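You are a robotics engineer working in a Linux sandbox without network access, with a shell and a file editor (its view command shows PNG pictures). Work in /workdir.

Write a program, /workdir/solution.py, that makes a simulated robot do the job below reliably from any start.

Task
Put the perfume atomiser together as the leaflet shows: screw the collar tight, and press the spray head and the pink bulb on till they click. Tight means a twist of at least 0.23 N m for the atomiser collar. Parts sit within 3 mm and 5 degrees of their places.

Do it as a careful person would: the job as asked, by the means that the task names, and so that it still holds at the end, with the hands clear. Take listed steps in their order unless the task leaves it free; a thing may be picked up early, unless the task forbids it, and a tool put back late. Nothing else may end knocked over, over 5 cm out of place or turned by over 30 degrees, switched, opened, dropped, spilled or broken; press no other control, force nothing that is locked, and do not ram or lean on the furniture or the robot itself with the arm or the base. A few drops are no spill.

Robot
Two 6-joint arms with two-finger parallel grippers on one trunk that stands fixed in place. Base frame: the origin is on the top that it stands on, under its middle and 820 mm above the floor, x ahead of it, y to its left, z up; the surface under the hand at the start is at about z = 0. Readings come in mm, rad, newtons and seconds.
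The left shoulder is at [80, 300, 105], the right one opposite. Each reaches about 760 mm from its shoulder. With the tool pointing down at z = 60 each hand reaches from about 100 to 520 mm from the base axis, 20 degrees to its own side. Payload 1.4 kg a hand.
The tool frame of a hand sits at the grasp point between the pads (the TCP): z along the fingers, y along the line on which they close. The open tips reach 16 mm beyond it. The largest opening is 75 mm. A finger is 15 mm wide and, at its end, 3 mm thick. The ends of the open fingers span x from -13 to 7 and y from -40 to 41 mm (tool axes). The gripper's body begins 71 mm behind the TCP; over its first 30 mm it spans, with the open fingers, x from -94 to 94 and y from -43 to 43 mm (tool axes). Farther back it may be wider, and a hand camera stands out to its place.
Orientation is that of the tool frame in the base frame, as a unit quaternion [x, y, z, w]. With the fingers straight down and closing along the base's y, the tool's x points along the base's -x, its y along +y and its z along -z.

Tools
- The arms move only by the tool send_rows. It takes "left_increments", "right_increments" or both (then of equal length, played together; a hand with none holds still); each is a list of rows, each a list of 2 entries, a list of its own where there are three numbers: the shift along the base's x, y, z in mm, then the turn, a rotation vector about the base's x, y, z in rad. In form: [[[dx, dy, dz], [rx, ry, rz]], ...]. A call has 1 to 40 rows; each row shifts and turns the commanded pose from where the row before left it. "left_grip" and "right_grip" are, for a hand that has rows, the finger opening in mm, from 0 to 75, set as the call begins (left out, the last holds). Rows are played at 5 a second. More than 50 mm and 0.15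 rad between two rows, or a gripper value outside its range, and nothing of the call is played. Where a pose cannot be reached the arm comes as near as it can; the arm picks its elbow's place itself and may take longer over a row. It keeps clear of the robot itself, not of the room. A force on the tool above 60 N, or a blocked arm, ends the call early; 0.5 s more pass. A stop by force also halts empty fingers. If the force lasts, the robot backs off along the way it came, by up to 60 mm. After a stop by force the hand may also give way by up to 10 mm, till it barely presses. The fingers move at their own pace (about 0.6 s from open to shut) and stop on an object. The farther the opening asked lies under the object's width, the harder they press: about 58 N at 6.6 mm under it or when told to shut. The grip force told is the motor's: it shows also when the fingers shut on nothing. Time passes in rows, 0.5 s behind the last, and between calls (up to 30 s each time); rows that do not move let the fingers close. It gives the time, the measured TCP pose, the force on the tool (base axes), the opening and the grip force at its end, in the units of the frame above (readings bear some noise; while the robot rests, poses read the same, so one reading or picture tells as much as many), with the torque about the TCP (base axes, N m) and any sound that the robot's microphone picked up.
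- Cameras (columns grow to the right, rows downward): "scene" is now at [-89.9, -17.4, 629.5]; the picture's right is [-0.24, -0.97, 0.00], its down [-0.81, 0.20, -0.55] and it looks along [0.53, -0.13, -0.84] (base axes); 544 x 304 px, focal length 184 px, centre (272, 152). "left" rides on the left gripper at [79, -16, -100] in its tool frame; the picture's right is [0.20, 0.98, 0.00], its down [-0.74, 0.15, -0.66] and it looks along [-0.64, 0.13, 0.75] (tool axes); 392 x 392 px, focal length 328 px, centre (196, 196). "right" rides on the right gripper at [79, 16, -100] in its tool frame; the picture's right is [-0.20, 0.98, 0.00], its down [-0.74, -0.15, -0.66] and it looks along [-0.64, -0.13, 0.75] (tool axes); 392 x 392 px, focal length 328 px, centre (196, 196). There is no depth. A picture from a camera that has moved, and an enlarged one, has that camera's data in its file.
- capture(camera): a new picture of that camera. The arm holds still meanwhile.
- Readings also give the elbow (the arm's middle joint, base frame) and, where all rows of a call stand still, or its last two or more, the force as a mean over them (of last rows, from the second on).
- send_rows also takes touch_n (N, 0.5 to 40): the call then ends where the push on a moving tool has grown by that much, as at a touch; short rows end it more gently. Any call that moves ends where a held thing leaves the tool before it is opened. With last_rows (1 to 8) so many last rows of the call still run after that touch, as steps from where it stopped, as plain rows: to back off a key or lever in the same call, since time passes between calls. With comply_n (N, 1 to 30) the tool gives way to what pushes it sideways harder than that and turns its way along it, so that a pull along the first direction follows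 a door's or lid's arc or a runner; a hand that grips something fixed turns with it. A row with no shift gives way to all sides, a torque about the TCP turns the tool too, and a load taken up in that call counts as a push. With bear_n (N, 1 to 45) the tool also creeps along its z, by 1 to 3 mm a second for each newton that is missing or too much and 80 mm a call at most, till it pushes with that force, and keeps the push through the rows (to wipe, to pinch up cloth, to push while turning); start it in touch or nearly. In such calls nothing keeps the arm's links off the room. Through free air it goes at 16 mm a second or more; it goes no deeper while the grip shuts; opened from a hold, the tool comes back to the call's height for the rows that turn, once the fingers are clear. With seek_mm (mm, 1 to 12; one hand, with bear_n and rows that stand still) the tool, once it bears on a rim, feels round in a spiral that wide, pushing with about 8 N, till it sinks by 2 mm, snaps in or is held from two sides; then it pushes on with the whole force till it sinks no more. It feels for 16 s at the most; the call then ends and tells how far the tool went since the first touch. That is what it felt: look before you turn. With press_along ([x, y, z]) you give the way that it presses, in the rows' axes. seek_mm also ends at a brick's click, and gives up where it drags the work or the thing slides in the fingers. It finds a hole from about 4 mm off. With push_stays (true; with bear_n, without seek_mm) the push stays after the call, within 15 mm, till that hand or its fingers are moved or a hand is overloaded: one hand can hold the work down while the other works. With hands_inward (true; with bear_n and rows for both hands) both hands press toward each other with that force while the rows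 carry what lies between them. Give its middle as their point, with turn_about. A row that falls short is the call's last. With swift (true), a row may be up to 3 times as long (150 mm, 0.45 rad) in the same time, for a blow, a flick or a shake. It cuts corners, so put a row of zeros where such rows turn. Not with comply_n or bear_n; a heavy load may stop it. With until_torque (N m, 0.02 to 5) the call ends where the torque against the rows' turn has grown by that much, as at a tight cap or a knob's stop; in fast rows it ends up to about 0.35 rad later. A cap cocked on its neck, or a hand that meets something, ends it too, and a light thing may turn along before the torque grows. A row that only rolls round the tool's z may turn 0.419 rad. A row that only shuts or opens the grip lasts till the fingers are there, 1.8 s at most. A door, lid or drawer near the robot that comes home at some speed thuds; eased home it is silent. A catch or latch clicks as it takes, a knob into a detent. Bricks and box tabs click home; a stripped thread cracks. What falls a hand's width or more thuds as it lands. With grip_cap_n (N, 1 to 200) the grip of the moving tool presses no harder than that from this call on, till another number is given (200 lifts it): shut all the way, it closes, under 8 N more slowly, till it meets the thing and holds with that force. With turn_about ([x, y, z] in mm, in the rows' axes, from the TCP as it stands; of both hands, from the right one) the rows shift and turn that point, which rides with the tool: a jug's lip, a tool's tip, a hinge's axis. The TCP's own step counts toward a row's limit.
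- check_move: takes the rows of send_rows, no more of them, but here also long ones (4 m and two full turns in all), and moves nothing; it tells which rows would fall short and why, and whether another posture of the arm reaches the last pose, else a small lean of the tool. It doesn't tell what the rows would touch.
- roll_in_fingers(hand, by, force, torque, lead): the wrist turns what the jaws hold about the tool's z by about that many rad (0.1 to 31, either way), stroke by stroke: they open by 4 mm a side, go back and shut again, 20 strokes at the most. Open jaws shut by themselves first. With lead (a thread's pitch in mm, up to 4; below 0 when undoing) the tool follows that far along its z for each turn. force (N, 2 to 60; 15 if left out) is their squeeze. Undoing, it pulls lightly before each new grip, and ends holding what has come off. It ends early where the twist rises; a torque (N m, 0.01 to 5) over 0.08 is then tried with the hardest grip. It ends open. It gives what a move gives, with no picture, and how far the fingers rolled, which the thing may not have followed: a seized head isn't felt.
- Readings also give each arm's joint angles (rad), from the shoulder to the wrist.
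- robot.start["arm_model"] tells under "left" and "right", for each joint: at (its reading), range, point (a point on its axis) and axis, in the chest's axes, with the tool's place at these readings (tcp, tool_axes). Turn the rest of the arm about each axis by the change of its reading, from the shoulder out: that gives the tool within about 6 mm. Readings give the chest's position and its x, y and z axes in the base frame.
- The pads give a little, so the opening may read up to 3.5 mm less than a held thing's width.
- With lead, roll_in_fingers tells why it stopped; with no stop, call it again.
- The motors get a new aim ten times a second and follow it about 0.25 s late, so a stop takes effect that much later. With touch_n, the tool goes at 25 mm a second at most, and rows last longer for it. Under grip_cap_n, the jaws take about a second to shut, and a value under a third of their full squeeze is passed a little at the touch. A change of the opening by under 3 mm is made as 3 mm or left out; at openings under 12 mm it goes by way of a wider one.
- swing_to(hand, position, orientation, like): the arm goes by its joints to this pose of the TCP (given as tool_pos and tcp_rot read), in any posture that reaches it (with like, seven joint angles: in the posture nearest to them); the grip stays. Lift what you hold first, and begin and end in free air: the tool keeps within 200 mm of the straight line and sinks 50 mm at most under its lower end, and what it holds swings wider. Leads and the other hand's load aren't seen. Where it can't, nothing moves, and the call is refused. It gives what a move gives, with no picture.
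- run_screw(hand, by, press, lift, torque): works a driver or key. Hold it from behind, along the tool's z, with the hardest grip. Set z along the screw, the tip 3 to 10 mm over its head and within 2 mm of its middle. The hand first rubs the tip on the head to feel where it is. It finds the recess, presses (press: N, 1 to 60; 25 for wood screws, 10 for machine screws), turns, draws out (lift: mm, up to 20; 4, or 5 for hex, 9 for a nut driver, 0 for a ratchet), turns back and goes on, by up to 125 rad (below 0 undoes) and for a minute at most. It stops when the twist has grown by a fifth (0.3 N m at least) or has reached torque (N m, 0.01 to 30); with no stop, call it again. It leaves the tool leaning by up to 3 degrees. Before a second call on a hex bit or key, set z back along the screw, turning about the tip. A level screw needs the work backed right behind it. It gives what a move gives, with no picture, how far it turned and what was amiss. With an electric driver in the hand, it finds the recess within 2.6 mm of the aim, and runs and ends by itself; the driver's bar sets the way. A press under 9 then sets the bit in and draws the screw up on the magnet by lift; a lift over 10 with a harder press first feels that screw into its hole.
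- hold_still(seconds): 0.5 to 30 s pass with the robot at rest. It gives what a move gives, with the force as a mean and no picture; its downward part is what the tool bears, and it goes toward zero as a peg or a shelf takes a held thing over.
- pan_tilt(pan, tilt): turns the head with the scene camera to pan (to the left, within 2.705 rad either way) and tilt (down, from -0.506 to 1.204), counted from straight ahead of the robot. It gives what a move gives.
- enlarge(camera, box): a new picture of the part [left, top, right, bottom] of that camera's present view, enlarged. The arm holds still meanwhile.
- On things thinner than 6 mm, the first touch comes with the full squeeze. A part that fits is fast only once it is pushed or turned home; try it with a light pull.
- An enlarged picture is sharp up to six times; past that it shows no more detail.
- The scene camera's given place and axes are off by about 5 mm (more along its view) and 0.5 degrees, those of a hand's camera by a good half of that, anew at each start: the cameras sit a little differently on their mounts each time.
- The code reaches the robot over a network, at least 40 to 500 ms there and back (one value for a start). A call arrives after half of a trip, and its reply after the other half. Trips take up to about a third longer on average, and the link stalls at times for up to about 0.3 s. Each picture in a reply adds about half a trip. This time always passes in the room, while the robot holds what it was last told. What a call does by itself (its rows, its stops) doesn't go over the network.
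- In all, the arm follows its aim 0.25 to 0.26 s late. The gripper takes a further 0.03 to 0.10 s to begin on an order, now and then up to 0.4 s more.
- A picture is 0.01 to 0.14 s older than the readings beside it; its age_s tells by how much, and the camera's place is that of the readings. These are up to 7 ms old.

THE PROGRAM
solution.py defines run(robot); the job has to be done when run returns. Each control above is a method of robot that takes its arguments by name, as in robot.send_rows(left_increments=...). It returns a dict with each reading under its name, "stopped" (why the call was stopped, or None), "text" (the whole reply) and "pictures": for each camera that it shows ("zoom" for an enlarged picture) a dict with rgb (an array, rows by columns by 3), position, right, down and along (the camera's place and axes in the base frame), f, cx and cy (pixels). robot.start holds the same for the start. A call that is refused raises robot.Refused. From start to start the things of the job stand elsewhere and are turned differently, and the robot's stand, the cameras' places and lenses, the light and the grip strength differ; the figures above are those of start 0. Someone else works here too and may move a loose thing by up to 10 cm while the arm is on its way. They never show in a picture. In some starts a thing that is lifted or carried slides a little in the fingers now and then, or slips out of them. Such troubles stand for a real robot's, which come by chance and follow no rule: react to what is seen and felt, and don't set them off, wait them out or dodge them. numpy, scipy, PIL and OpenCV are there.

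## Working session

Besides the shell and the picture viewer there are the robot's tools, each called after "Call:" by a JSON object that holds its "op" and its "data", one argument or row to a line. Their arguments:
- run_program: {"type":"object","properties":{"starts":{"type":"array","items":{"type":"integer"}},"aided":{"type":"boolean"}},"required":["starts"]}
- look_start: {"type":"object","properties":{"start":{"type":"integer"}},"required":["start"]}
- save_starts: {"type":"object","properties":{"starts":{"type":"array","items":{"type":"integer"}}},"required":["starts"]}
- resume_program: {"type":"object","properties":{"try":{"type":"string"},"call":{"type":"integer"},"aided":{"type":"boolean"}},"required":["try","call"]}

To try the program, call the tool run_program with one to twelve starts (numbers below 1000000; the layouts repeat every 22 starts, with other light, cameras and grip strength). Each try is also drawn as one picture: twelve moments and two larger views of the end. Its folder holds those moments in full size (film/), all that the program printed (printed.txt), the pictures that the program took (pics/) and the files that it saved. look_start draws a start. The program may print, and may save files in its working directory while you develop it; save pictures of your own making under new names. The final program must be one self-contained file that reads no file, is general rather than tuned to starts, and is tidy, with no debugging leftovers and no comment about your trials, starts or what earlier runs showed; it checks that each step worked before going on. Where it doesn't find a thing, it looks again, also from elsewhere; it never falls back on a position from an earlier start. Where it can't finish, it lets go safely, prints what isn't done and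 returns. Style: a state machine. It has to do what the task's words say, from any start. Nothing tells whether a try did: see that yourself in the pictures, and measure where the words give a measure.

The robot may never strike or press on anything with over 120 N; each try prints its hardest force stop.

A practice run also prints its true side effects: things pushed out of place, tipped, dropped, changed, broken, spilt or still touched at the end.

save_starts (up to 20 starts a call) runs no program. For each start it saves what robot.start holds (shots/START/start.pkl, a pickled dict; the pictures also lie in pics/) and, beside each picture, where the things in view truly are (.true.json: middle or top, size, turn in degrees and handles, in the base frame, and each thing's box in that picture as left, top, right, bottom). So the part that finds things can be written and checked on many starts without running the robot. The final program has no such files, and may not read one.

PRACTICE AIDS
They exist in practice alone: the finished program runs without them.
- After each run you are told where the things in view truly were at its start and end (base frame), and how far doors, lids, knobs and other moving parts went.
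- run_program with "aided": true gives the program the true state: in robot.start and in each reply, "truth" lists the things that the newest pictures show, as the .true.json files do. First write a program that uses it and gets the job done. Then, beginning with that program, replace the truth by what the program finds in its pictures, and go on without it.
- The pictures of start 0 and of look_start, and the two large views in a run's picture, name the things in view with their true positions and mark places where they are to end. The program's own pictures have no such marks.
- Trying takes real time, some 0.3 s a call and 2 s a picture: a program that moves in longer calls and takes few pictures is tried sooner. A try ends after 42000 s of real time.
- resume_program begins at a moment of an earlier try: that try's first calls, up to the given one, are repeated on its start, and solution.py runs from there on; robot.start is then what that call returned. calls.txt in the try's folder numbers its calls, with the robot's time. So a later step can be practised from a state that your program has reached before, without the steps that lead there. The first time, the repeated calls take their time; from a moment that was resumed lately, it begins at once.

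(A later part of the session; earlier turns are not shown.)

```bash
cd /workdir && cat src/k_2job.py
```

```text
# --------------------------------------------------------------------- job

TIGHT = 0.45
HARDEST_PRESS = 56.0
TRIES = 4
PARKS = {"right": ([190, -90, 70], tool_frame(-0.45, 0.25)), "left": ([250, -70, 225], tool_frame(-0.3, 0.9))}

# For each attempt to enter: how far the height felt by touch counts against the one seen, and a step along the view.
PROBES = ((0, 0), (1, 0), (0.5, 1.5), (0.5, -1.5), (0.5, 0), (0.5, 3), (0.5, -3))

# The state to go on from when a state has run into trouble.
FALLBACK = {"enter": "take", "stand_up": "take", "seat": "check", "push_home": "check", "screw": "check", "twist": "face", "steady": "face"}


class Job:
    """The state machine. Each state is a method that returns the name of the next state."""

    def __init__(self, robot):
        self.right, self.left = Arm(robot, "right"), Arm(robot, "left")
        self.room = Room([self.right, self.left])
        self.scene = Scene(self.right, self.room)
        self.parts = list(SEATS)
        self.carrying, self.steadying = False, False
        self.clicked, self.tight = False, False
        self.push, self.turned = 10.0, 0.0
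        self.lost, self.resume = None, None
        self.work_place, self.bearing = None, None
        self.troubles = Counter()

    @property
    def part(self):
        """The part that is next to be fitted."""
        return self.parts[0]

    # ------------------------------------------------------------- skills

    def approach(self, thing, grip, R, within=0.7):
        """Lowers the open right hand round a thing that it hovers over."""
        p, R = grasp_pose(thing, grip, R)
        self.right.move(p + 6 * UP, R, step=10)
        self.right.settle(p, R, within=within)

    def grasp(self, thing, grip, R, within=0.7):
        arm = self.right
        self.approach(thing, grip, R, within)
        arm.grip(0, grip.force)
        arm.hold(thing)
        rep(arm, 'gripped')  #D
        if not -4.5 < arm.opening - grip.width * thing.scale < 1.5:
            raise Trouble("the fingers did not close on the part")

    def release(self, opening, height=26.0):
        self.right.grip(min(75.0, opening))
        self.right.held, self.carrying = None, False
        self.right.rise(height)

    def hover(self, thing, grip, R):
        """Brings the open right hand over a thing."""
        self.right.grip(grip.width + PLAY)
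        p = grasp_pose(thing, grip, R)[0]
        travel(self.right, self.room, *self.right.pose_at(self.right.joints_near(p + 32 * UP, R)))

    def park(self, arm):
        place, R = PARKS[arm.name]
        travel(arm, self.room, arm.shoulder + place, R)

    def pick_up(self, R, lift):
        arm, scene, name = self.right, self.scene, self.part
        self.hover(scene.things[name], GRIPS[name], R)
        scene.confirm(name)
        self.grasp(scene.things[name], GRIPS[name], R)
        arm.held.shape, self.carrying = SHAPES[name], True
        scene.forget(name)
        arm.shift(UP * lift, step=5)

    def set_down(self, tilt):
        arm, opening = self.right, GRIPS[self.part].width + PLAY
        p, R = best_set_down(self.scene, tilt, opening)
        travel(arm, self.room, p + 12 * UP, R)
        arm.settle(p + 4 * UP, R, within=2.0)
        arm.dip(4.5, 1.5)
        rep(arm, 'set down')  #D
        self.scene.place(self.part, arm.load)
        self.release(opening, 60.0)

    def carry_flacon(self, goal):
        """Moves the flacon, low over the board, by its neck or its collar."""
        arm, scene = self.right, self.scene
        turn = wrap(heading(goal.R[:, 0]) - heading(scene.flacon.R[:, 0]))
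        grip = GRIPS["flacon"]
        if "collar" in scene.seats:
            grip = GRIPS["collar"]._replace(height=scene.seats["collar"] + GRIPS["collar"].height)
        yaw = (arm.outward(scene.flacon.p) + arm.outward(goal.p) - turn) / 2

        def ease(R):
            poses = [grasp_pose(scene.flacon, grip, turn_onto(UP, scene.flacon.axis) @ R),
                     grasp_pose(goal, grip, rot_z(turn) @ R)]
            return self.room.ease(arm, poses + [(p + 20 * UP, R) for p, R in poses], grip.width + PLAY, ["flacon"])

        R = max((tool_frame(yaw + aside, tilt) for tilt in (0, 0.15, 0.3) for aside in (0, 0.7, -0.7, 1.4, -1.4)), key=ease)
        say('carry', scene.flacon.p, 'to', goal.p, 'turn', turn, 'ease', ease(R))  #D
        start = turn_onto(UP, scene.flacon.axis) @ R
        self.hover(scene.flacon, grip, start)
        scene.confirm("flacon")
        self.grasp(scene.flacon, grip, start, within=1.0)
        level = scene.board.middle[2] + 9
        arm.shift(UP * (level - scene.flacon.p[2]), step=4)
        p, R = arm.pose_to_bring(0, goal.p, rot_z(turn) @ R)
        arm.turn(arm.held.p, turn / 2)
        arm.move(p + UP * (level - goal.p[2]), R, step=8)
        arm.move(p - 1.5 * UP, R, step=2)
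        scene.place("flacon", scene.flacon.posed(np.r_[arm.load.p[:2], goal.p[2]], goal.R))
        self.release(grip.width + PLAY)
        scene.confirm("flacon")
        tell('flacon')  #D

    def line_up(self, R, felt, weight, step):
        """Hovers with the held part's mouth just over the tip that it has to pass. Returns the tip's height as seen."""
        arm, scene, name = self.right, self.scene, self.part
        bearer = {"tube": None, "bulb": "head"}.get(name, "tube")
        goal = None
        for _ in range(4):
            shot = scene.confirm("flacon", 9.0 if goal is None else 4.0, 1.5, 66.0 if "collar" in scene.seats else 46.0)
            tip = scene.flacon.point(TIPS[name])
            if bearer:
                tip = scene.see_part(bearer, shot).point(TIPS[name] - SEATS[bearer])
            seen, sight = tip[2], tip - shot.place
            tip = tip + unit(sight * [1, 1, 0]) * step
            if felt is not None:
                tip = tip + sight * weight * np.clip(felt - seen, -3, 3) / sight[2]
            if goal is not None and norm((tip - goal)[:2]) < 0.7:
                break
            p, R = arm.pose_to_bring(MOUTHS[name], tip, R)
            if goal is None:
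                arm.move(np.r_[p[:2], arm.aimed_pose[0][2]], R, step=8)
                arm.move(p + 7 * UP, R, step=5)
            arm.settle(p, R, above=4.5)
            goal = tip
        return seen

    def press(self):
        """Presses down harder and harder until the part clicks, or the hand sinks further than its joints give."""
        arm, force = self.right, 0.0
        deepest = self.scene.flacon.point(SEATS[self.part])[2] - 15
        while not self.heard_click() and force < HARDEST_PRESS and arm.load.p[2] > deepest:
            arm.bear(force, force + 4, rest=2)
            force += 4
            rep(arm, 'press %d' % force)  #D
        arm.bear(force, 0)

    def stroke(self, angle):
        """Turns the held collar. Bearing down keeps the flacon still until the collar meets its seat."""
        arm, self.turned = self.right, angle
        arm.bear(0, self.push, rest=0)
        arm.turn(arm.held.p, -angle, push=self.push)
        rep(arm, 'STROKE %.2f push %d' % (angle, self.push))  #D
        arm.bear(self.push, 0)
        strayed = (self.work_place - arm.load.p) * [1, 1, 0]
        if norm(strayed) > 12 and self.scene.seats["collar"] < SEATS["collar"] + THREAD - 1.5:
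            say('strayed', strayed)  #D
            arm.shift(10 * UP, step=4)
            arm.shift((self.work_place - arm.load.p) * [1, 1, 0], step=5)
            arm.shift(-11 * UP, step=3)
        flacon, self.scene.labelled = self.scene.flacon, False
        self.scene.note("flacon", flacon.posed(np.r_[arm.load.p[:2], flacon.p[2]]))

    def heard_click(self):
        self.clicked = self.clicked or any("snap" in sound or "click" in sound for sound in self.right.sounds)
        return self.clicked

    def next_part(self):
        self.parts.pop(0)
        self.clicked = False
        self.right.sounds.clear()
        return "make_room" if self.parts else "finish"

    # ------------------------------------------------------------- states

    def survey(self):
        scene = self.scene
        shots = scene.survey()
        for name in STANDS:
            scene.place(name, scene.on_stand(name))
        scene.find("collar", shots)
        scene.find("flacon", shots)
        return "make_room"

    def search(self):
        self.scene.find(self.lost)
        self.lost = None
        return "make_room" if self.resume == "take" and not self.carrying else self.resume

    def make_room(self):
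        """Sees to it that the flacon stands where the rest of the work can be done."""
        flacon = self.scene.flacon
        goal = best_work_pose(self.scene, self.left)
        if self.part != "head" or best_grasp(self.right, self.room, "head", self.scene.things["head"], [flacon])[0] > 2:
            goal = goal.posed(goal.p, rot_z(heading(flacon.R[:, 0])))
        if norm(goal.p - flacon.p) > 1 or norm(goal.R[:, 0] - flacon.R[:, 0]) > 0.1:
            self.carry_flacon(goal)
        self.work_place = goal.p
        return "take"

    def take(self):
        arm, scene, name = self.right, self.scene, self.part
        if not self.carrying:
            ease, R, _ = best_grasp(arm, self.room, name, scene.things[name], [scene.flacon])
            say('grasp', name, 'ease', ease, 'z', R[:, 2], 'x', R[:, 0])  #D
            if ease < 0:
                return "stand_up"
            self.pick_up(R, lift_for(name))
        scene.see_held(name)
        return "enter"

    def stand_up(self):
        """Turns a part that cannot be taken as it is toward upright, and sets it down on a free place."""
        arm, scene, name = self.right, self.scene, self.part
        self.count_trouble("stand_up", "the %s cannot be set upright" % name)
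        R, tilt = best_regrip(arm, self.room, name, scene.things[name])
        say('regrip', name, 'tilt', tilt, 'z', R[:, 2], 'x', R[:, 0])  #D
        self.pick_up(R, 12.0)
        self.set_down(np.clip(tilt, -0.65, 0.7))
        scene.find(name, guess=scene.things[name])
        return "make_room"

    def enter(self):
        """Sets the held part's mouth over its tip, and feels whether it goes on."""
        arm, scene, name = self.right, self.scene, self.part
        felt, hanging = None, max(0.0, MOUTHS[name])
        for weight, step in PROBES:
            flacon = scene.flacon
            outward = arm.outward(flacon.p)
            frames = [tool_frame(outward + turn) for turn in (0, 0.5, -0.5, 1, -1, 1.5, -1.5)]
            if name == "collar":
                frames = [tool_frame(outward + STROKE / 2)]
            if name == "head":
                frames = [flacon.R @ rot_z(NOZZLE_OVER_LABEL) @ arm.held.R.T]
            poses = [arm.pose_to_bring(MOUTHS[name], flacon.point(TIPS[name] + hanging + 11), R) for R in frames]
            p, R = max(poses, key=lambda pose: self.room.ease(arm, [pose], arm.opening, ["flacon"]))
            if felt is None:
                travel(arm, self.room, p, R)
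            else:
                arm.move(p, R, step=5)
            scene.see_held(name)
            seen = self.line_up(R, felt, weight, step)
            arm.dip(10.5)
            rep(arm, 'dipped'); say('   depth', seen - arm.load.point(MOUTHS[name])[2])  #D
            touched = arm.load.point(MOUTHS[name])[2]
            if (-9 if name in PUSHES else 1.2) < seen - touched < 4.2:
                arm.bear(0, 9 if name in PUSHES else 6, rest=2)
            felt = arm.load.point(MOUTHS[name])[2]
            TAG[0] = 'dip'; arm.shoot_at(scene.flacon.bounds(66), 1.6); say('ENTRY', name, weight, step, 'depth', seen - felt); tell(name, 'tube')  #D
            if seen - felt > (2.8 if touched - felt > 1.4 else 4.2):
                return "seat"
            arm.dip(-10.5)
        raise Trouble("the %s does not go on" % name)

    def seat(self):
        """Takes the part down to its place and lets go of it. The collar gets its first stroke."""
        arm, scene, name = self.right, self.scene, self.part
        self.carrying = False
        scene.note_seat(name, SEATS[name] + THREAD * (name == "collar"))
        if name in PUSHES:
            self.press()
        else:
            above = {"tube": 2.0, "ring": 6.0, "collar": THREAD}[name]
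            arm.move(*arm.pose_to_bring(0, scene.flacon.point(SEATS[name] + above), arm.aimed_pose[1]), step=3)
            rep(arm, 'down')  #D
        if name == "collar":
            self.stroke(STROKE)
        self.release(GRIPS[name].width + PLAY)
        return "check"

    def check(self):
        """Looks how far the part is above its seat, and decides what it needs."""
        scene, name = self.scene, self.part
        outward = self.right.outward(scene.flacon.p)
        R = tool_frame(outward + STROKE / 2) if name == "collar" else tool_frame(outward, 0.3)
        self.hover(scene.on_flacon(name), GRIPS[name], R)
        before = scene.seats[name]
        part, height = scene.see_seat(name, [scene.confirm("flacon", 16.0, loose=name)], 30.0)
        tell(name, 'flacon')  #D
        gap = height - SEATS[name]
        scene.note_seat(name, height)
        if name == "collar" and gap < THREAD + 6 and not self.tight:
            stuck = before - height < 0.4 * self.turned * LEAD
            self.push += 4 * stuck
            return "face" if gap < (1.5 if stuck else 0.3) or self.push > 22 else "screw"
        if name in PUSHES and gap < 11 and not self.heard_click():
            return "push_home"
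        if gap > 3.5 and not self.heard_click():
            scene.note_seat(name, None)
            scene.place(name, part)
            self.count_trouble("seat", "the %s does not sit in its place" % name)
            return "take"
        scene.note_seat(name, SEATS[name])
        return self.next_part()

    def push_home(self):
        """Presses on the part from above with the fingertips, which cannot slide past it."""
        arm, scene, name = self.right, self.scene, self.part
        self.count_trouble("push_home", "the %s does not click" % name)
        part, grip = scene.on_flacon(name), PUSHES[name]
        R = tool_frame(arm.outward(part.p))
        R = arm.pose_at(arm.joints_near(part.point(grip.height + grip.reach + 10), R))[1]
        self.approach(part, grip, R)
        arm.grip(grip.width * part.scale)
        arm.hold(part)
        self.press()
        self.release(grip.width + PLAY)
        return "check"

    def screw(self):
        """Runs the collar down by one more stroke, which ends just past where it should meet its seat."""
        arm, scene = self.right, self.scene
        self.grasp(scene.on_flacon("collar"), GRIPS["collar"], tool_frame(arm.outward(scene.flacon.p) + STROKE / 2), 1.0)
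        scene.see_held("collar")
        self.stroke(min(STROKE, (scene.seats["collar"] - SEATS["collar"]) / LEAD + 0.5))
        self.release(GRIPS["collar"].width + PLAY)
        return "check"

    def face(self):
        """Finds the label, and turns the flacon to suit the left hand and the spray head."""
        scene = self.scene
        for turn in (0.0, -1.6, 1.6):
            if not scene.labelled:
                scene.turn_to(scene.flacon.bounds(), turn, least_tilt=0.15)
                scene.confirm("flacon")
        if not scene.labelled:
            self.count_trouble("face", "the flacon's label was not found")
            self.carry_flacon(scene.flacon.posed(scene.flacon.p, rot_z(-2.6) @ scene.flacon.R))
            return "face"
        if self.tight:
            return "check" if self.part == "collar" else "make_room"
        goal = best_work_pose(scene, self.left)
        if norm(goal.p - scene.flacon.p) > 1 or norm(goal.R[:, 0] - scene.flacon.R[:, 0]) > 0.2:
            self.carry_flacon(goal)
        return "steady"

    def steady(self):
        """The left hand takes hold of the flacon."""
        left, scene = self.left, self.scene
        self.park(self.right)
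        scene.calibrate_helper(left)
        ease, self.bearing = best_twist(self.right, left, self.room, scene.flacon)
        above, (p, R) = twist_poses(scene.flacon, self.bearing)[0]
        travel(left, self.room, *above)
        TAG[0] = 'left hover'  #D
        flacon, shots = scene.flacon, [left.shoot()]
        found, share = refine(flacon, flacon.leeway(4.0), shots, best_shift(flacon, shots, 10, 0.5, axes=shots[0].axes.T[:2]))
        say('left hover', ease, found.p - flacon.p, share)  #D
        if share < 0.3:
            raise Missing("flacon")
        p = p + found.p - flacon.p
        self.steadying = True
        left.move(p + 26 * UP, R, step=10)
        left.settle(p + 24 * UP, R, within=1.2)
        left.move(p, R, step=4)
        left.grip(0, 35)
        rep(left, 'left grip'); left.shoot(); tell('flacon')  #D
        if not 54 < left.opening / flacon.scale < 66:
            raise Trouble("the left hand did not get hold of the flacon")
        return "twist"

    def twist(self):
        """Tightens the collar against the left hand until both wrists feel the twist."""
        arm, left, scene = self.right, self.left, self.scene
        arm.grip(TWIST_OPENING)
        travel(arm, self.room, *twist_poses(scene.flacon, self.bearing)[1][0])
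        scene.confirm("flacon", lowest=46.0)
        p, R = twist_poses(scene.flacon, self.bearing)[1][1]
        for _ in range(16):
            arm.move(p, R, step=8)
            arm.settle(p, R, within=1.0)
            arm.grip(0)
            arm.hold(scene.on_flacon("collar"))
            for _ in range(8):
                arm.turn(arm.held.p, -LAST_TWIST / 8, step=0.04)
                left.read(arm.reply)
                say('TWIST', arm.torque[2], left.torque[2], arm.opening, arm.force)  #D
                self.tight = min(arm.torque[2], -left.torque[2]) > 0.3 and arm.torque[2] - left.torque[2] > 2 * TIGHT
                if self.tight:
                    break
            arm.turn(arm.held.p, 0.04)
            arm.grip(TWIST_OPENING)
            arm.held = None
            if self.tight:
                TAG[0] = 'x'; arm.shoot(); tell('flacon', 'collar')  #D
                self.clear_hands()
                return "check"
        raise Trouble("the collar does not get tight")

    def finish(self):
        self.park(self.right)
        print("The atomiser is put together.")
        return "done"

    # ----------------------------------------------------------- troubles

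    def clear_hands(self):
        """Lets go of all but a carried part, and takes the left hand away."""
        arm, left = self.right, self.left
        arm.follow([arm.aim])
        if arm.held and not self.carrying:
            arm.grip(min(75.0, arm.opening + 16))
            arm.held = None
        if self.steadying:
            if norm(arm.pose[0] - left.pose[0]) < 80:
                arm.shift(-38 * arm.pose[1][:, 2], step=10)
            self.park(arm)
            left.grip(75)
            left.shift(80 * UP, step=10)
            self.steadying = False
        if left.pose[0][1] < 180:
            self.park(left)

    def count_trouble(self, state, reason):
        self.troubles[state, len(self.parts)] += 1
        if self.troubles[state, len(self.parts)] > TRIES:
            raise GiveUp(reason)

    def recover(self, state, trouble):
        """Brings the hands into a known state after trouble. Returns the state to go on with."""
        arm, scene = self.right, self.scene
        say('TROUBLE', state, self.parts[:1], repr(trouble), traceback.format_exc()[-700:] if not isinstance(trouble, Missing) else '')  #D
        self.count_trouble(state, str(trouble))
        if state != "search":
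            self.resume = FALLBACK.get(state, state)
        if self.carrying and arm.grip(0, GRIPS[self.part].force) < GRIPS[self.part].width * scene.board.scale - 5:
            self.carrying, self.lost, self.resume = False, self.part, "take"
        elif isinstance(trouble, Missing):
            self.lost = trouble.name
            if self.lost != "flacon":
                scene.note_seat(self.lost, None)
                self.resume = "take"
        self.clear_hands()
        return "search" if self.lost else self.resume

    def give_up(self, reason):
        print("Not finished: %s. Still to be fitted: %s." % (reason, ", ".join(self.parts) or "nothing"))
        with suppress(Trouble, self.right.robot.Refused):
            self.clear_hands()
            self.park(self.right)


def run(robot):
    job, state = Job(robot), "survey"
    job, state = dev_start(job, state)  #D
    while state != "done":
        try:
            dev_state(job, state)  #D
            try:
                state = getattr(job, state)()
            except (Trouble, robot.Refused) as trouble:
                state = job.recover(state, trouble)
        except (GiveUp, Trouble, robot.Refused) as reason:
            say('GIVE UP', traceback.format_exc()[-700:])  #D
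            return job.give_up(reason)
```

```bash
cd /workdir && cat src/a_kin.py src/b_arm.py src/c_shot.py
```

```text
"""Puts the bulb atomiser together: dip tube, sealing ring, collar, spray head, bulb.

The right arm does the work, guided by its hand camera; the left one holds the flacon for the last twist.
Lengths are in mm, angles in rad. The sizes of the kit are those of the nominal
kit; its real scale, like every position, is measured anew in each run.
"""
import copy
from collections import Counter, namedtuple
from contextlib import suppress

import cv2
import numpy as np
from scipy.optimize import least_squares
from scipy.spatial.distance import cdist
from scipy.spatial.transform import Rotation

UP = np.array([0.0, 0.0, 1.0])


class Trouble(Exception):
    """A step did not work out; the state machine decides how to go on."""


class GiveUp(Exception):
    """The job cannot be finished."""


class Missing(Trouble):
    """A thing is not where it was last seen."""

    def __init__(self, name):
        super().__init__("the %s is not where it was expected" % name)
        self.name = name


# ---------------------------------------------------------------- geometry

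def rot_x(a):
    c, s = np.cos(a), np.sin(a)
    return np.array([[1, 0, 0], [0, c, -s], [0, s, c]])


def rot_y(a):
    c, s = np.cos(a), np.sin(a)
    return np.array([[c, 0, s], [0, 1, 0], [-s, 0, c]])


def rot_z(a):
    c, s = np.cos(a), np.sin(a)
    return np.array([[c, -s, 0], [s, c, 0], [0, 0, 1]])


def rot(vector):
    return Rotation.from_rotvec(vector).as_matrix()


def rot_vector(matrix):
    return Rotation.from_matrix(matrix).as_rotvec()


def norm(v):
    return np.linalg.norm(v, axis=-1)


def unit(v):
    return v / (norm(v)[..., None] + 1e-12)


def wrap(angle):
    return (angle + np.pi) % (2 * np.pi) - np.pi


def heading(v):
    return np.arctan2(v[1], v[0])


def angle_between(a, b):
    return np.arctan2(norm(np.cross(a, b)), np.dot(a, b))


def turn_onto(a, b):
    """The shortest rotation that takes direction a to direction b."""
    return rot(unit(np.cross(a, b)) * angle_between(a, b))


# -------------------------------------------------------------- kinematics

SHOULDERS = {"right": np.array([60.0, -300.0, 105.0]), "left": np.array([60.0, 300.0, 105.0])}
JOINT_SIGN = np.array([1, 1, 1, 1, -1, -1.0])
JOINT_HOME = np.array([0, 0, np.pi / 2, np.pi / 2, np.pi / 2, 0])
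JOINT_LOW = np.array([-2.583, -1.536, 0.035, -1.536, 0.035, -2.059])
JOINT_HIGH = np.array([3.019, 2.059, 3.054, 1.536, 3.107, 2.059])
UPPER_ARM, FOREARM, WRIST = 264.0, np.array([245.0, 0, 60.0]), 74.0
WRIST_TO_TCP = np.array([-44.0, 0, -166.3])
FINGERS_DOWN = np.diag([-1.0, 1.0, -1.0])


def forward(q):
    """Position, from the shoulder, and orientation of the TCP at the joint angles q."""
    a = JOINT_SIGN * (q - JOINT_HOME)
    pitch = a[1] + a[2] + a[3]
    in_plane = (np.array([20.0, 0, 0]) + rot_y(a[1])[:, 2] * UPPER_ARM
                + rot_y(a[1] + a[2]) @ FOREARM - rot_y(pitch)[:, 2] * WRIST)
    hand = rot_z(a[0]) @ rot_y(pitch) @ rot_x(a[4]) @ rot_z(a[5])
    return rot_z(a[0]) @ in_plane + hand @ WRIST_TO_TCP, hand @ FINGERS_DOWN


def inverse(p, R):
    """Joint angles for a pose of the TCP; NaN where it lies out of reach."""
    hand = R @ FINGERS_DOWN
    wrist = p - hand @ WRIST_TO_TCP
    swing = heading(wrist)
    M = rot_z(-swing) @ hand
    pitch = np.arctan2(M[0, 2], M[2, 2])
    r = np.hypot(wrist[0], wrist[1]) - 20 + WRIST * np.sin(pitch)
    z = wrist[2] + WRIST * np.cos(pitch)
    cosine = (UPPER_ARM ** 2 + r * r + z * z - FOREARM @ FOREARM) / (2 * UPPER_ARM * np.hypot(r, z))
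    if abs(cosine) > 1:
        return np.full(6, np.nan)
    lift = np.arctan2(r, z) - np.arccos(cosine)
    fore = (np.arctan2(FOREARM[2], FOREARM[0])
            - np.arctan2(z - UPPER_ARM * np.cos(lift), r - UPPER_ARM * np.sin(lift)))
    angles = [swing, lift, fore - lift, pitch - fore,
              np.arcsin(np.clip(-M[1, 2], -1, 1)), np.arctan2(M[1, 0], M[1, 1])]
    return JOINT_HOME + JOINT_SIGN * angles


def sag(q):
    """How far the links bend under their weight beyond what the motors read."""
    a = JOINT_SIGN * (q - JOINT_HOME)
    upper, fore, hand = np.sin(a[1]), np.cos(a[1] + a[2] - 0.24) - 1, -np.sin(a[1:4].sum())
    return 1e-3 * np.array([0, 2 * upper + 5 * fore + hand, 16 * fore + 6.5 * hand, 2.5 * hand, 8 * np.sin(a[4]), 0])


def joint_margin(q):
    """How far the nearest joint is from its stop; negative if q cannot be taken."""
    return -1.0 if np.isnan(q).any() else min((q - JOINT_LOW).min(), (JOINT_HIGH - q).min())


def levers(q):
    """How far the TCP rises for each rad of each joint, in metres."""
    return np.array([forward(q + 1e-3 * e)[0][2] - forward(q)[0][2] for e in np.eye(6)])


def tool_frame(yaw, tilt=0.0, lean=0.0):
    """Fingers down with the camera looking along yaw, the tips swung ahead by tilt and aside by lean."""
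    return rot_z(yaw) @ rot_y(-tilt) @ rot_x(lean) @ FINGERS_DOWN


# --------------------------------------------------------------------- arm

LIFT = np.eye(6)[1]


class Arm:
    """One arm: moves it in true coordinates despite its offsets and joint friction."""

    DEAD_BAND = np.array([7.0, 15, 16, 12, 13, 13]) * 1e-3
    BACKLASH = np.array([2.4, 0, 0, 0.3, 1.5, 0.9]) * 1e-3
    RUN_UP = np.array([1.0, 0.6, 1.0, -1, 1, 1]) * 0.02
    STIFFNESS = np.array([80.0, 80, 80, 20, 10, 10])

    def __init__(self, robot, name):
        self.robot, self.name = robot, name
        self.shoulder, self.offsets = SHOULDERS[name], np.zeros(6)
        self.mount_shift, self.mount_turn = np.zeros(3), np.zeros(3)
        self.side = np.zeros(6)
        self.sounds = []
        self.held = None
        self.read(robot.start)
        self.rebase()
        picture = robot.start["pictures"][name]
        p, R = self.pose_as_read
        place, axes = camera_as_read(picture)
        self.camera_place, self.camera_axes = R.T @ (place - p), R.T @ axes
        self.picture_size = picture["rgb"].shape[1]
        self.focal = picture["f"]

    def read(self, reply):
        self.reply = reply
        p, quaternion, self.force, self.torque = (np.array(reply[self.name + key], float) for key in
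                                                  ("_tool_pos", "_tcp_rot", "_ft_force", "_wrist_torque"))
        self.pose_as_read = p, Rotation.from_quat(quaternion).as_matrix()
        self.motors = inverse(p - SHOULDERS[self.name], self.pose_as_read[1])
        self.q = self.motors + sag(self.motors) - self.side * self.BACKLASH
        self.opening = float(reply[self.name + "_opening"])

    def rebase(self):
        """Takes the measured pose as the commanded one, as the robot does after a stop."""
        self.command, self.lead = self.motors.copy(), self.motors.copy()
        self.aim = self.q.copy()
        self.bias = np.zeros(6)

    def pose_at(self, q):
        p, R = forward(q + self.offsets)
        return self.shoulder + p, R

    @property
    def pose(self):
        return self.pose_at(self.q)

    @property
    def aimed_pose(self):
        return self.pose_at(self.aim)

    def joints_for(self, p, R):
        return inverse(p - self.shoulder, R) - self.offsets

    def joints_near(self, p, R, margin=0.05):
        """Joint angles for a pose, with the fingers swung outward as far as the wrist's stop demands."""
        axis = rot_z(self.outward(p))[:, 1]
        for tilt in np.arange(0, 0.9, 0.03):
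            q = self.joints_for(p, rot(-axis * tilt) @ R)
            if q[3] < JOINT_HIGH[3] - margin:
                break
        return q

    def hold(self, thing):
        """Notes that a thing of the room now rides with the tool."""
        p, R = self.pose
        self.held = thing.posed((thing.p - p) @ R, R.T @ thing.R)

    @property
    def load(self):
        """The held thing, in the room."""
        p, R = self.pose
        return self.held.posed(p + R @ self.held.p, R @ self.held.R)

    def pose_to_bring(self, height, p, R):
        """The pose of the tool, turned about like R, that sets the held thing upright with that height at p."""
        R = turn_onto(R @ self.held.axis, UP) @ R
        return p - R @ self.held.point(height), R

    def outward(self, p):
        """Heading of a point as seen from the shoulder."""
        return heading(p - self.shoulder)

    def radius(self, p):
        return norm((p - self.shoulder)[..., :2])

    def camera_in_tool(self):
        return (self.camera_place + self.camera_axes @ self.mount_shift,
                self.camera_axes @ rot(self.mount_turn))

    def play(self, commands, **options):
        """Sends commanded joint angles as rows. Returns whether all of them were played."""
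        poses = [forward(q) for q in [self.command] + commands]
        rows = [[(p1 - p0).tolist(), rot_vector(R1 @ R0.T).tolist()]
                for (p0, R0), (p1, R1) in zip(poses, poses[1:])]
        reply = self.robot.send_rows(**{self.name + "_increments": rows}, **options)
        self.read(reply)
        self.sounds += [str(reply["heard"])] if reply.get("heard") else []
        if reply.get('heard') or reply['stopped']: say('EVENT', reply.get('heard'), reply['stopped'])  #D
        self.command = commands[-1].copy()
        if reply["stopped"] or "out of reach" in reply["text"]:
            self.rebase()
            return False
        return True

    def follow(self, path, rest=1, push=0.0, **options):
        """Moves through joint angles, bearing down with push newtons (one value, or one for each step).

        Each joint's command leads it by its dead band, on the side to which it last moved.
        """
        commands, turned_at = [self.command], self.aim.copy()
        for q, force in zip(path, np.broadcast_to(push, len(path))):
            gone = q - turned_at
            moves = (gone * self.side > 1e-6) | (np.abs(gone) > 0.004)
            self.side = np.where(moves, np.sign(gone), self.side)
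            turned_at = np.where(moves, q, turned_at)
            self.lead = np.where(moves, q - sag(q) + self.bias + self.side * self.DEAD_BAND, self.lead)
            goal = np.clip(self.lead - force * levers(q) / self.STIFFNESS, JOINT_LOW + 0.002, JOINT_HIGH - 0.002)
            commands += self.arc(commands[-1], goal, 1.55)
        commands = commands[1:] + commands[-1:] * rest
        self.aim = turned_at
        return all(self.play(commands[i:i + 40], **options) for i in range(0, len(commands), 40))

    def bear(self, before, after, rest=1):
        """Changes the downward push gradually."""
        forces = np.linspace(before, after, int(abs(after - before) / 4) + 2)[1:]
        return self.follow([self.aim] * len(forces), rest, forces)

    def line(self, p, R=None, step=25.0):
        """Joint angles along the straight line from the aimed pose to another."""
        p0, R0 = self.aimed_pose
        turn = np.zeros(3) if R is None else rot_vector(R @ R0.T)
        count = int(max(1, np.ceil(norm(p - p0) / step), np.ceil(norm(turn) / 0.085)))
        return [self.joints_for(p0 + (p - p0) * t, rot(turn * t) @ R0)
                for t in np.arange(1, count + 1) / count]

    def arc(self, start, end, stride=1.0):
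        """Joint angles along the straight line in joint space."""
        count = 1
        while True:
            path = [start + (end - start) * t for t in np.arange(count + 1) / count]
            poses = [forward(q) for q in path]
            if all(norm(p1 - p0) < 30 * stride and norm(rot_vector(R1 @ R0.T)) < 0.09 * stride
                   for (p0, R0), (p1, R1) in zip(poses, poses[1:])):
                return path[1:]
            count += 1 + count // 4

    def run(self, path, **options):
        """Follows a path through free air."""
        if min(joint_margin(q) for q in path) < 0:
            raise Trouble("a pose is out of reach")
        if not self.follow(path, **options):
            raise Trouble("a move was stopped: %s" % (self.reply["stopped"] or "out of reach"))

    def move(self, p, R=None, step=25.0, **options):
        self.run(self.line(np.asarray(p, float), R, step), **options)

    def shift(self, by, step=25.0, **options):
        self.move(self.aimed_pose[0] + by, None, step, **options)

    def rise(self, height):
        p, R = self.aimed_pose
        self.run([self.joints_near(p + UP * z, R, 0.02) for z in np.linspace(0, height, int(height / 6) + 2)[1:]])

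    def turn(self, pivot, angle, step=0.12, **options):
        """Turns the hand about the vertical through a point given in the tool's frame."""
        p, R = self.aimed_pose
        turns = [rot_z(a) for a in np.linspace(0, angle, int(abs(angle) / step) + 2)[1:]]
        self.run([self.joints_for(p + (R - turn @ R) @ pivot, turn @ R) for turn in turns], **options)

    def settle(self, p, R, above=0.0, within=0.5, tries=10):
        """Comes to rest, by short run-ups from above, where lowering the shoulder alone leads to a pose."""
        goal = self.joints_for(p, R)
        hover = goal - LIFT * above / self.radius(p)
        for attempt in range(tries):
            self.run([hover - self.RUN_UP * k for k in (1, 1, 0.6, 0.27, 0)])
            self.bias = np.clip(self.bias + (hover - self.q) / (1 + 0.6 * min(attempt, 3)), -0.04, 0.04)
            height = self.pose[0][2] - self.pose_at(hover)[0][2]
            miss = norm((self.pose_at(self.q + goal - hover)[0] - p)[:2])
            say('   settle', miss, height, (self.q - hover) * 1e3)  #D
            if miss < within * (1 + 0.1 * attempt) and abs(height) < 1 + 0.2 * attempt:
                break
        return miss

    def dip(self, depth, step=2.0, **options):
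        """Lowers the hand by the shoulder alone, which keeps it from straying sideways."""
        angle = depth / self.radius(self.pose[0])
        count = int(np.ceil(abs(depth) / step))
        self.lead = self.aim - sag(self.aim) + self.bias + 0.5 * self.side * self.DEAD_BAND
        return self.follow([self.aim + LIFT * angle * (i + 1) / count for i in range(count)], **options)

    def grip(self, opening, force=200):
        self.play([self.command], grip_cap_n=force, **{self.name + "_grip": float(opening)})
        return self.opening

    def shoot(self, centre=None, zoom=1.0):
        """A picture of the hand camera, enlarged about a pixel if asked."""
        if zoom <= 1:
            return Shot(self, self.robot.capture(camera=self.name)["pictures"][self.name])
        half = int(self.picture_size / zoom / 2)
        u, v = np.clip(np.round(centre), half, self.picture_size - half).astype(int).tolist()
        reply = self.robot.enlarge(camera=self.name, box=[u - half, v - half, u + half, v + half])
        return Shot(self, reply["pictures"]["zoom"])

    def pixel_of(self, points, pose=None):
        """Where points of the room are expected in the hand camera's whole picture."""
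        p, R = pose or self.pose
        place, axes = self.camera_in_tool()
        local = ((points - p) @ R - place) @ axes
        return local[..., :2] / np.maximum(local[..., 2:], 1.0) * self.focal + self.picture_size / 2

    def shoot_at(self, points, room=1.15):
        """A picture enlarged so that it just shows the given points."""
        pixels = self.pixel_of(np.asarray(points, float))
        low, high = pixels.min(0), pixels.max(0)
        return self.shoot((low + high) / 2, min(5.0, self.picture_size / (room * (high - low).max())))


# ---------------------------------------------------------------- pictures

MAT_COLOUR = np.array([68.0, 92.0, 108.0], np.float32)
FINGER = np.array([[4, 0, 16], [-5, 0, 16], [4, 3, 16], [-5, 3, 16],
                   [6, 0, 0], [6, 5.5, 0], [-13, 0, 0], [-13, 5.5, 0],
                   [8, 0, -68], [8, 19, -48], [8, 21, -68], [-58, 0, -56], [-58, 21, -56]], float)
RAIL = np.array([[x, y, z] for x in (-94, 9) for y in (-58, 58) for z in (-66, -90)], float)


def camera_as_read(picture):
    axes = np.array([picture["right"], picture["down"], picture["along"]], float).T
    return np.array(picture["position"], float), Rotation.from_matrix(axes).as_matrix()


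def sample(image, pixels):
    """Bilinear values of an image at pixel coordinates of any shape."""
    flat = np.asarray(pixels, np.float32).reshape(-1, 2) - 0.5
    count = len(flat)
    grid = np.resize(flat, (max(1, -(-count // 1024)) * 1024, 2)).reshape(-1, 1024, 2)
    values = cv2.remap(image, grid, None, cv2.INTER_LINEAR, borderMode=cv2.BORDER_REPLICATE)
    return values.reshape((-1,) + image.shape[2:])[:count].reshape(pixels.shape[:-1] + image.shape[2:])


def blur(image, sigma):
    return cv2.GaussianBlur(image, (0, 0), sigma)


def fill_hull(mask, pixels):
    cv2.fillConvexPoly(mask, cv2.convexHull(np.clip(pixels, -5000, 5000).astype(np.int32)), 1)


class Shot:
    """A picture of the hand camera with the true pose of the camera and of the tool."""

    def __init__(self, arm, picture):
        self.rgb = np.asarray(picture["rgb"], np.float32)
        self.f, self.centre = picture["f"], np.array([picture["cx"], picture["cy"]], float)
        self.size = np.array(self.rgb.shape[1::-1])
        self.q, self.opening = arm.q.copy(), arm.opening
        p, R = arm.pose_as_read
        place, axes = camera_as_read(picture)
        self.read_place, self.read_axes = R.T @ (place - p), R.T @ axes
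        self.locate(arm)

    def locate(self, arm):
        self.tcp, self.tool = arm.pose_at(self.q)
        self.place = self.tcp + self.tool @ (self.read_place + self.read_axes @ arm.mount_shift)
        self.axes = self.tool @ self.read_axes @ rot(arm.mount_turn)
        self.cache = {}

    def project(self, points):
        local = (points - self.place) @ self.axes
        return local[..., :2] / np.maximum(local[..., 2:], 1.0) * self.f + self.centre

    def rays(self, pixels):
        flat = (np.asarray(pixels, float) - self.centre) / self.f
        return unit(np.concatenate([flat, np.ones_like(flat[..., :1])], -1)) @ self.axes.T

    def on_level(self, pixels, z):
        """Where the rays through pixels meet the level z."""
        rays = self.rays(pixels)
        return self.place + rays * (z - self.place[2]) / np.minimum(rays[..., 2:], -1e-3)

    def from_tool(self, points):
        return self.tcp + points @ self.tool.T

    def finger(self, side, points=FINGER):
        """Points of one finger in the room."""
        return self.from_tool((points + [0, self.opening / 2, 0]) * [1, side, 1])

    def pixels_per_mm(self, point):
        return self.f / norm(point - self.place)

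    def hand_mask(self):
        """The pixels that the gripper covers."""
        if "hand" not in self.cache:
            mask = np.zeros(self.rgb.shape[:2], np.uint8)
            for side in (-1, 1):
                fill_hull(mask, self.project(self.finger(side, FINGER[:8])))
                fill_hull(mask, self.project(self.finger(side, FINGER[4:])))
            fill_hull(mask, self.project(self.from_tool(RAIL)))
            self.cache["hand"] = cv2.dilate(mask, np.ones((2 * int(self.f / 250) + 3,) * 2, np.uint8))
        return self.cache["hand"]

    def behind_fingers(self, points):
        """Which points of the room the gripper hides."""
        eye, local = (self.place - self.tcp) @ self.tool, (points - self.tcp) @ self.tool
        between = np.abs(local[:, 1]) < self.opening / 2 + 2
        open_sight = between & (abs(eye[1]) < self.opening / 2) & (local[:, 2] > -55)
        return (sample(self.hand_mask(), self.project(points)) > 0) & ~open_sight & (local[:, 0] < 8)
```

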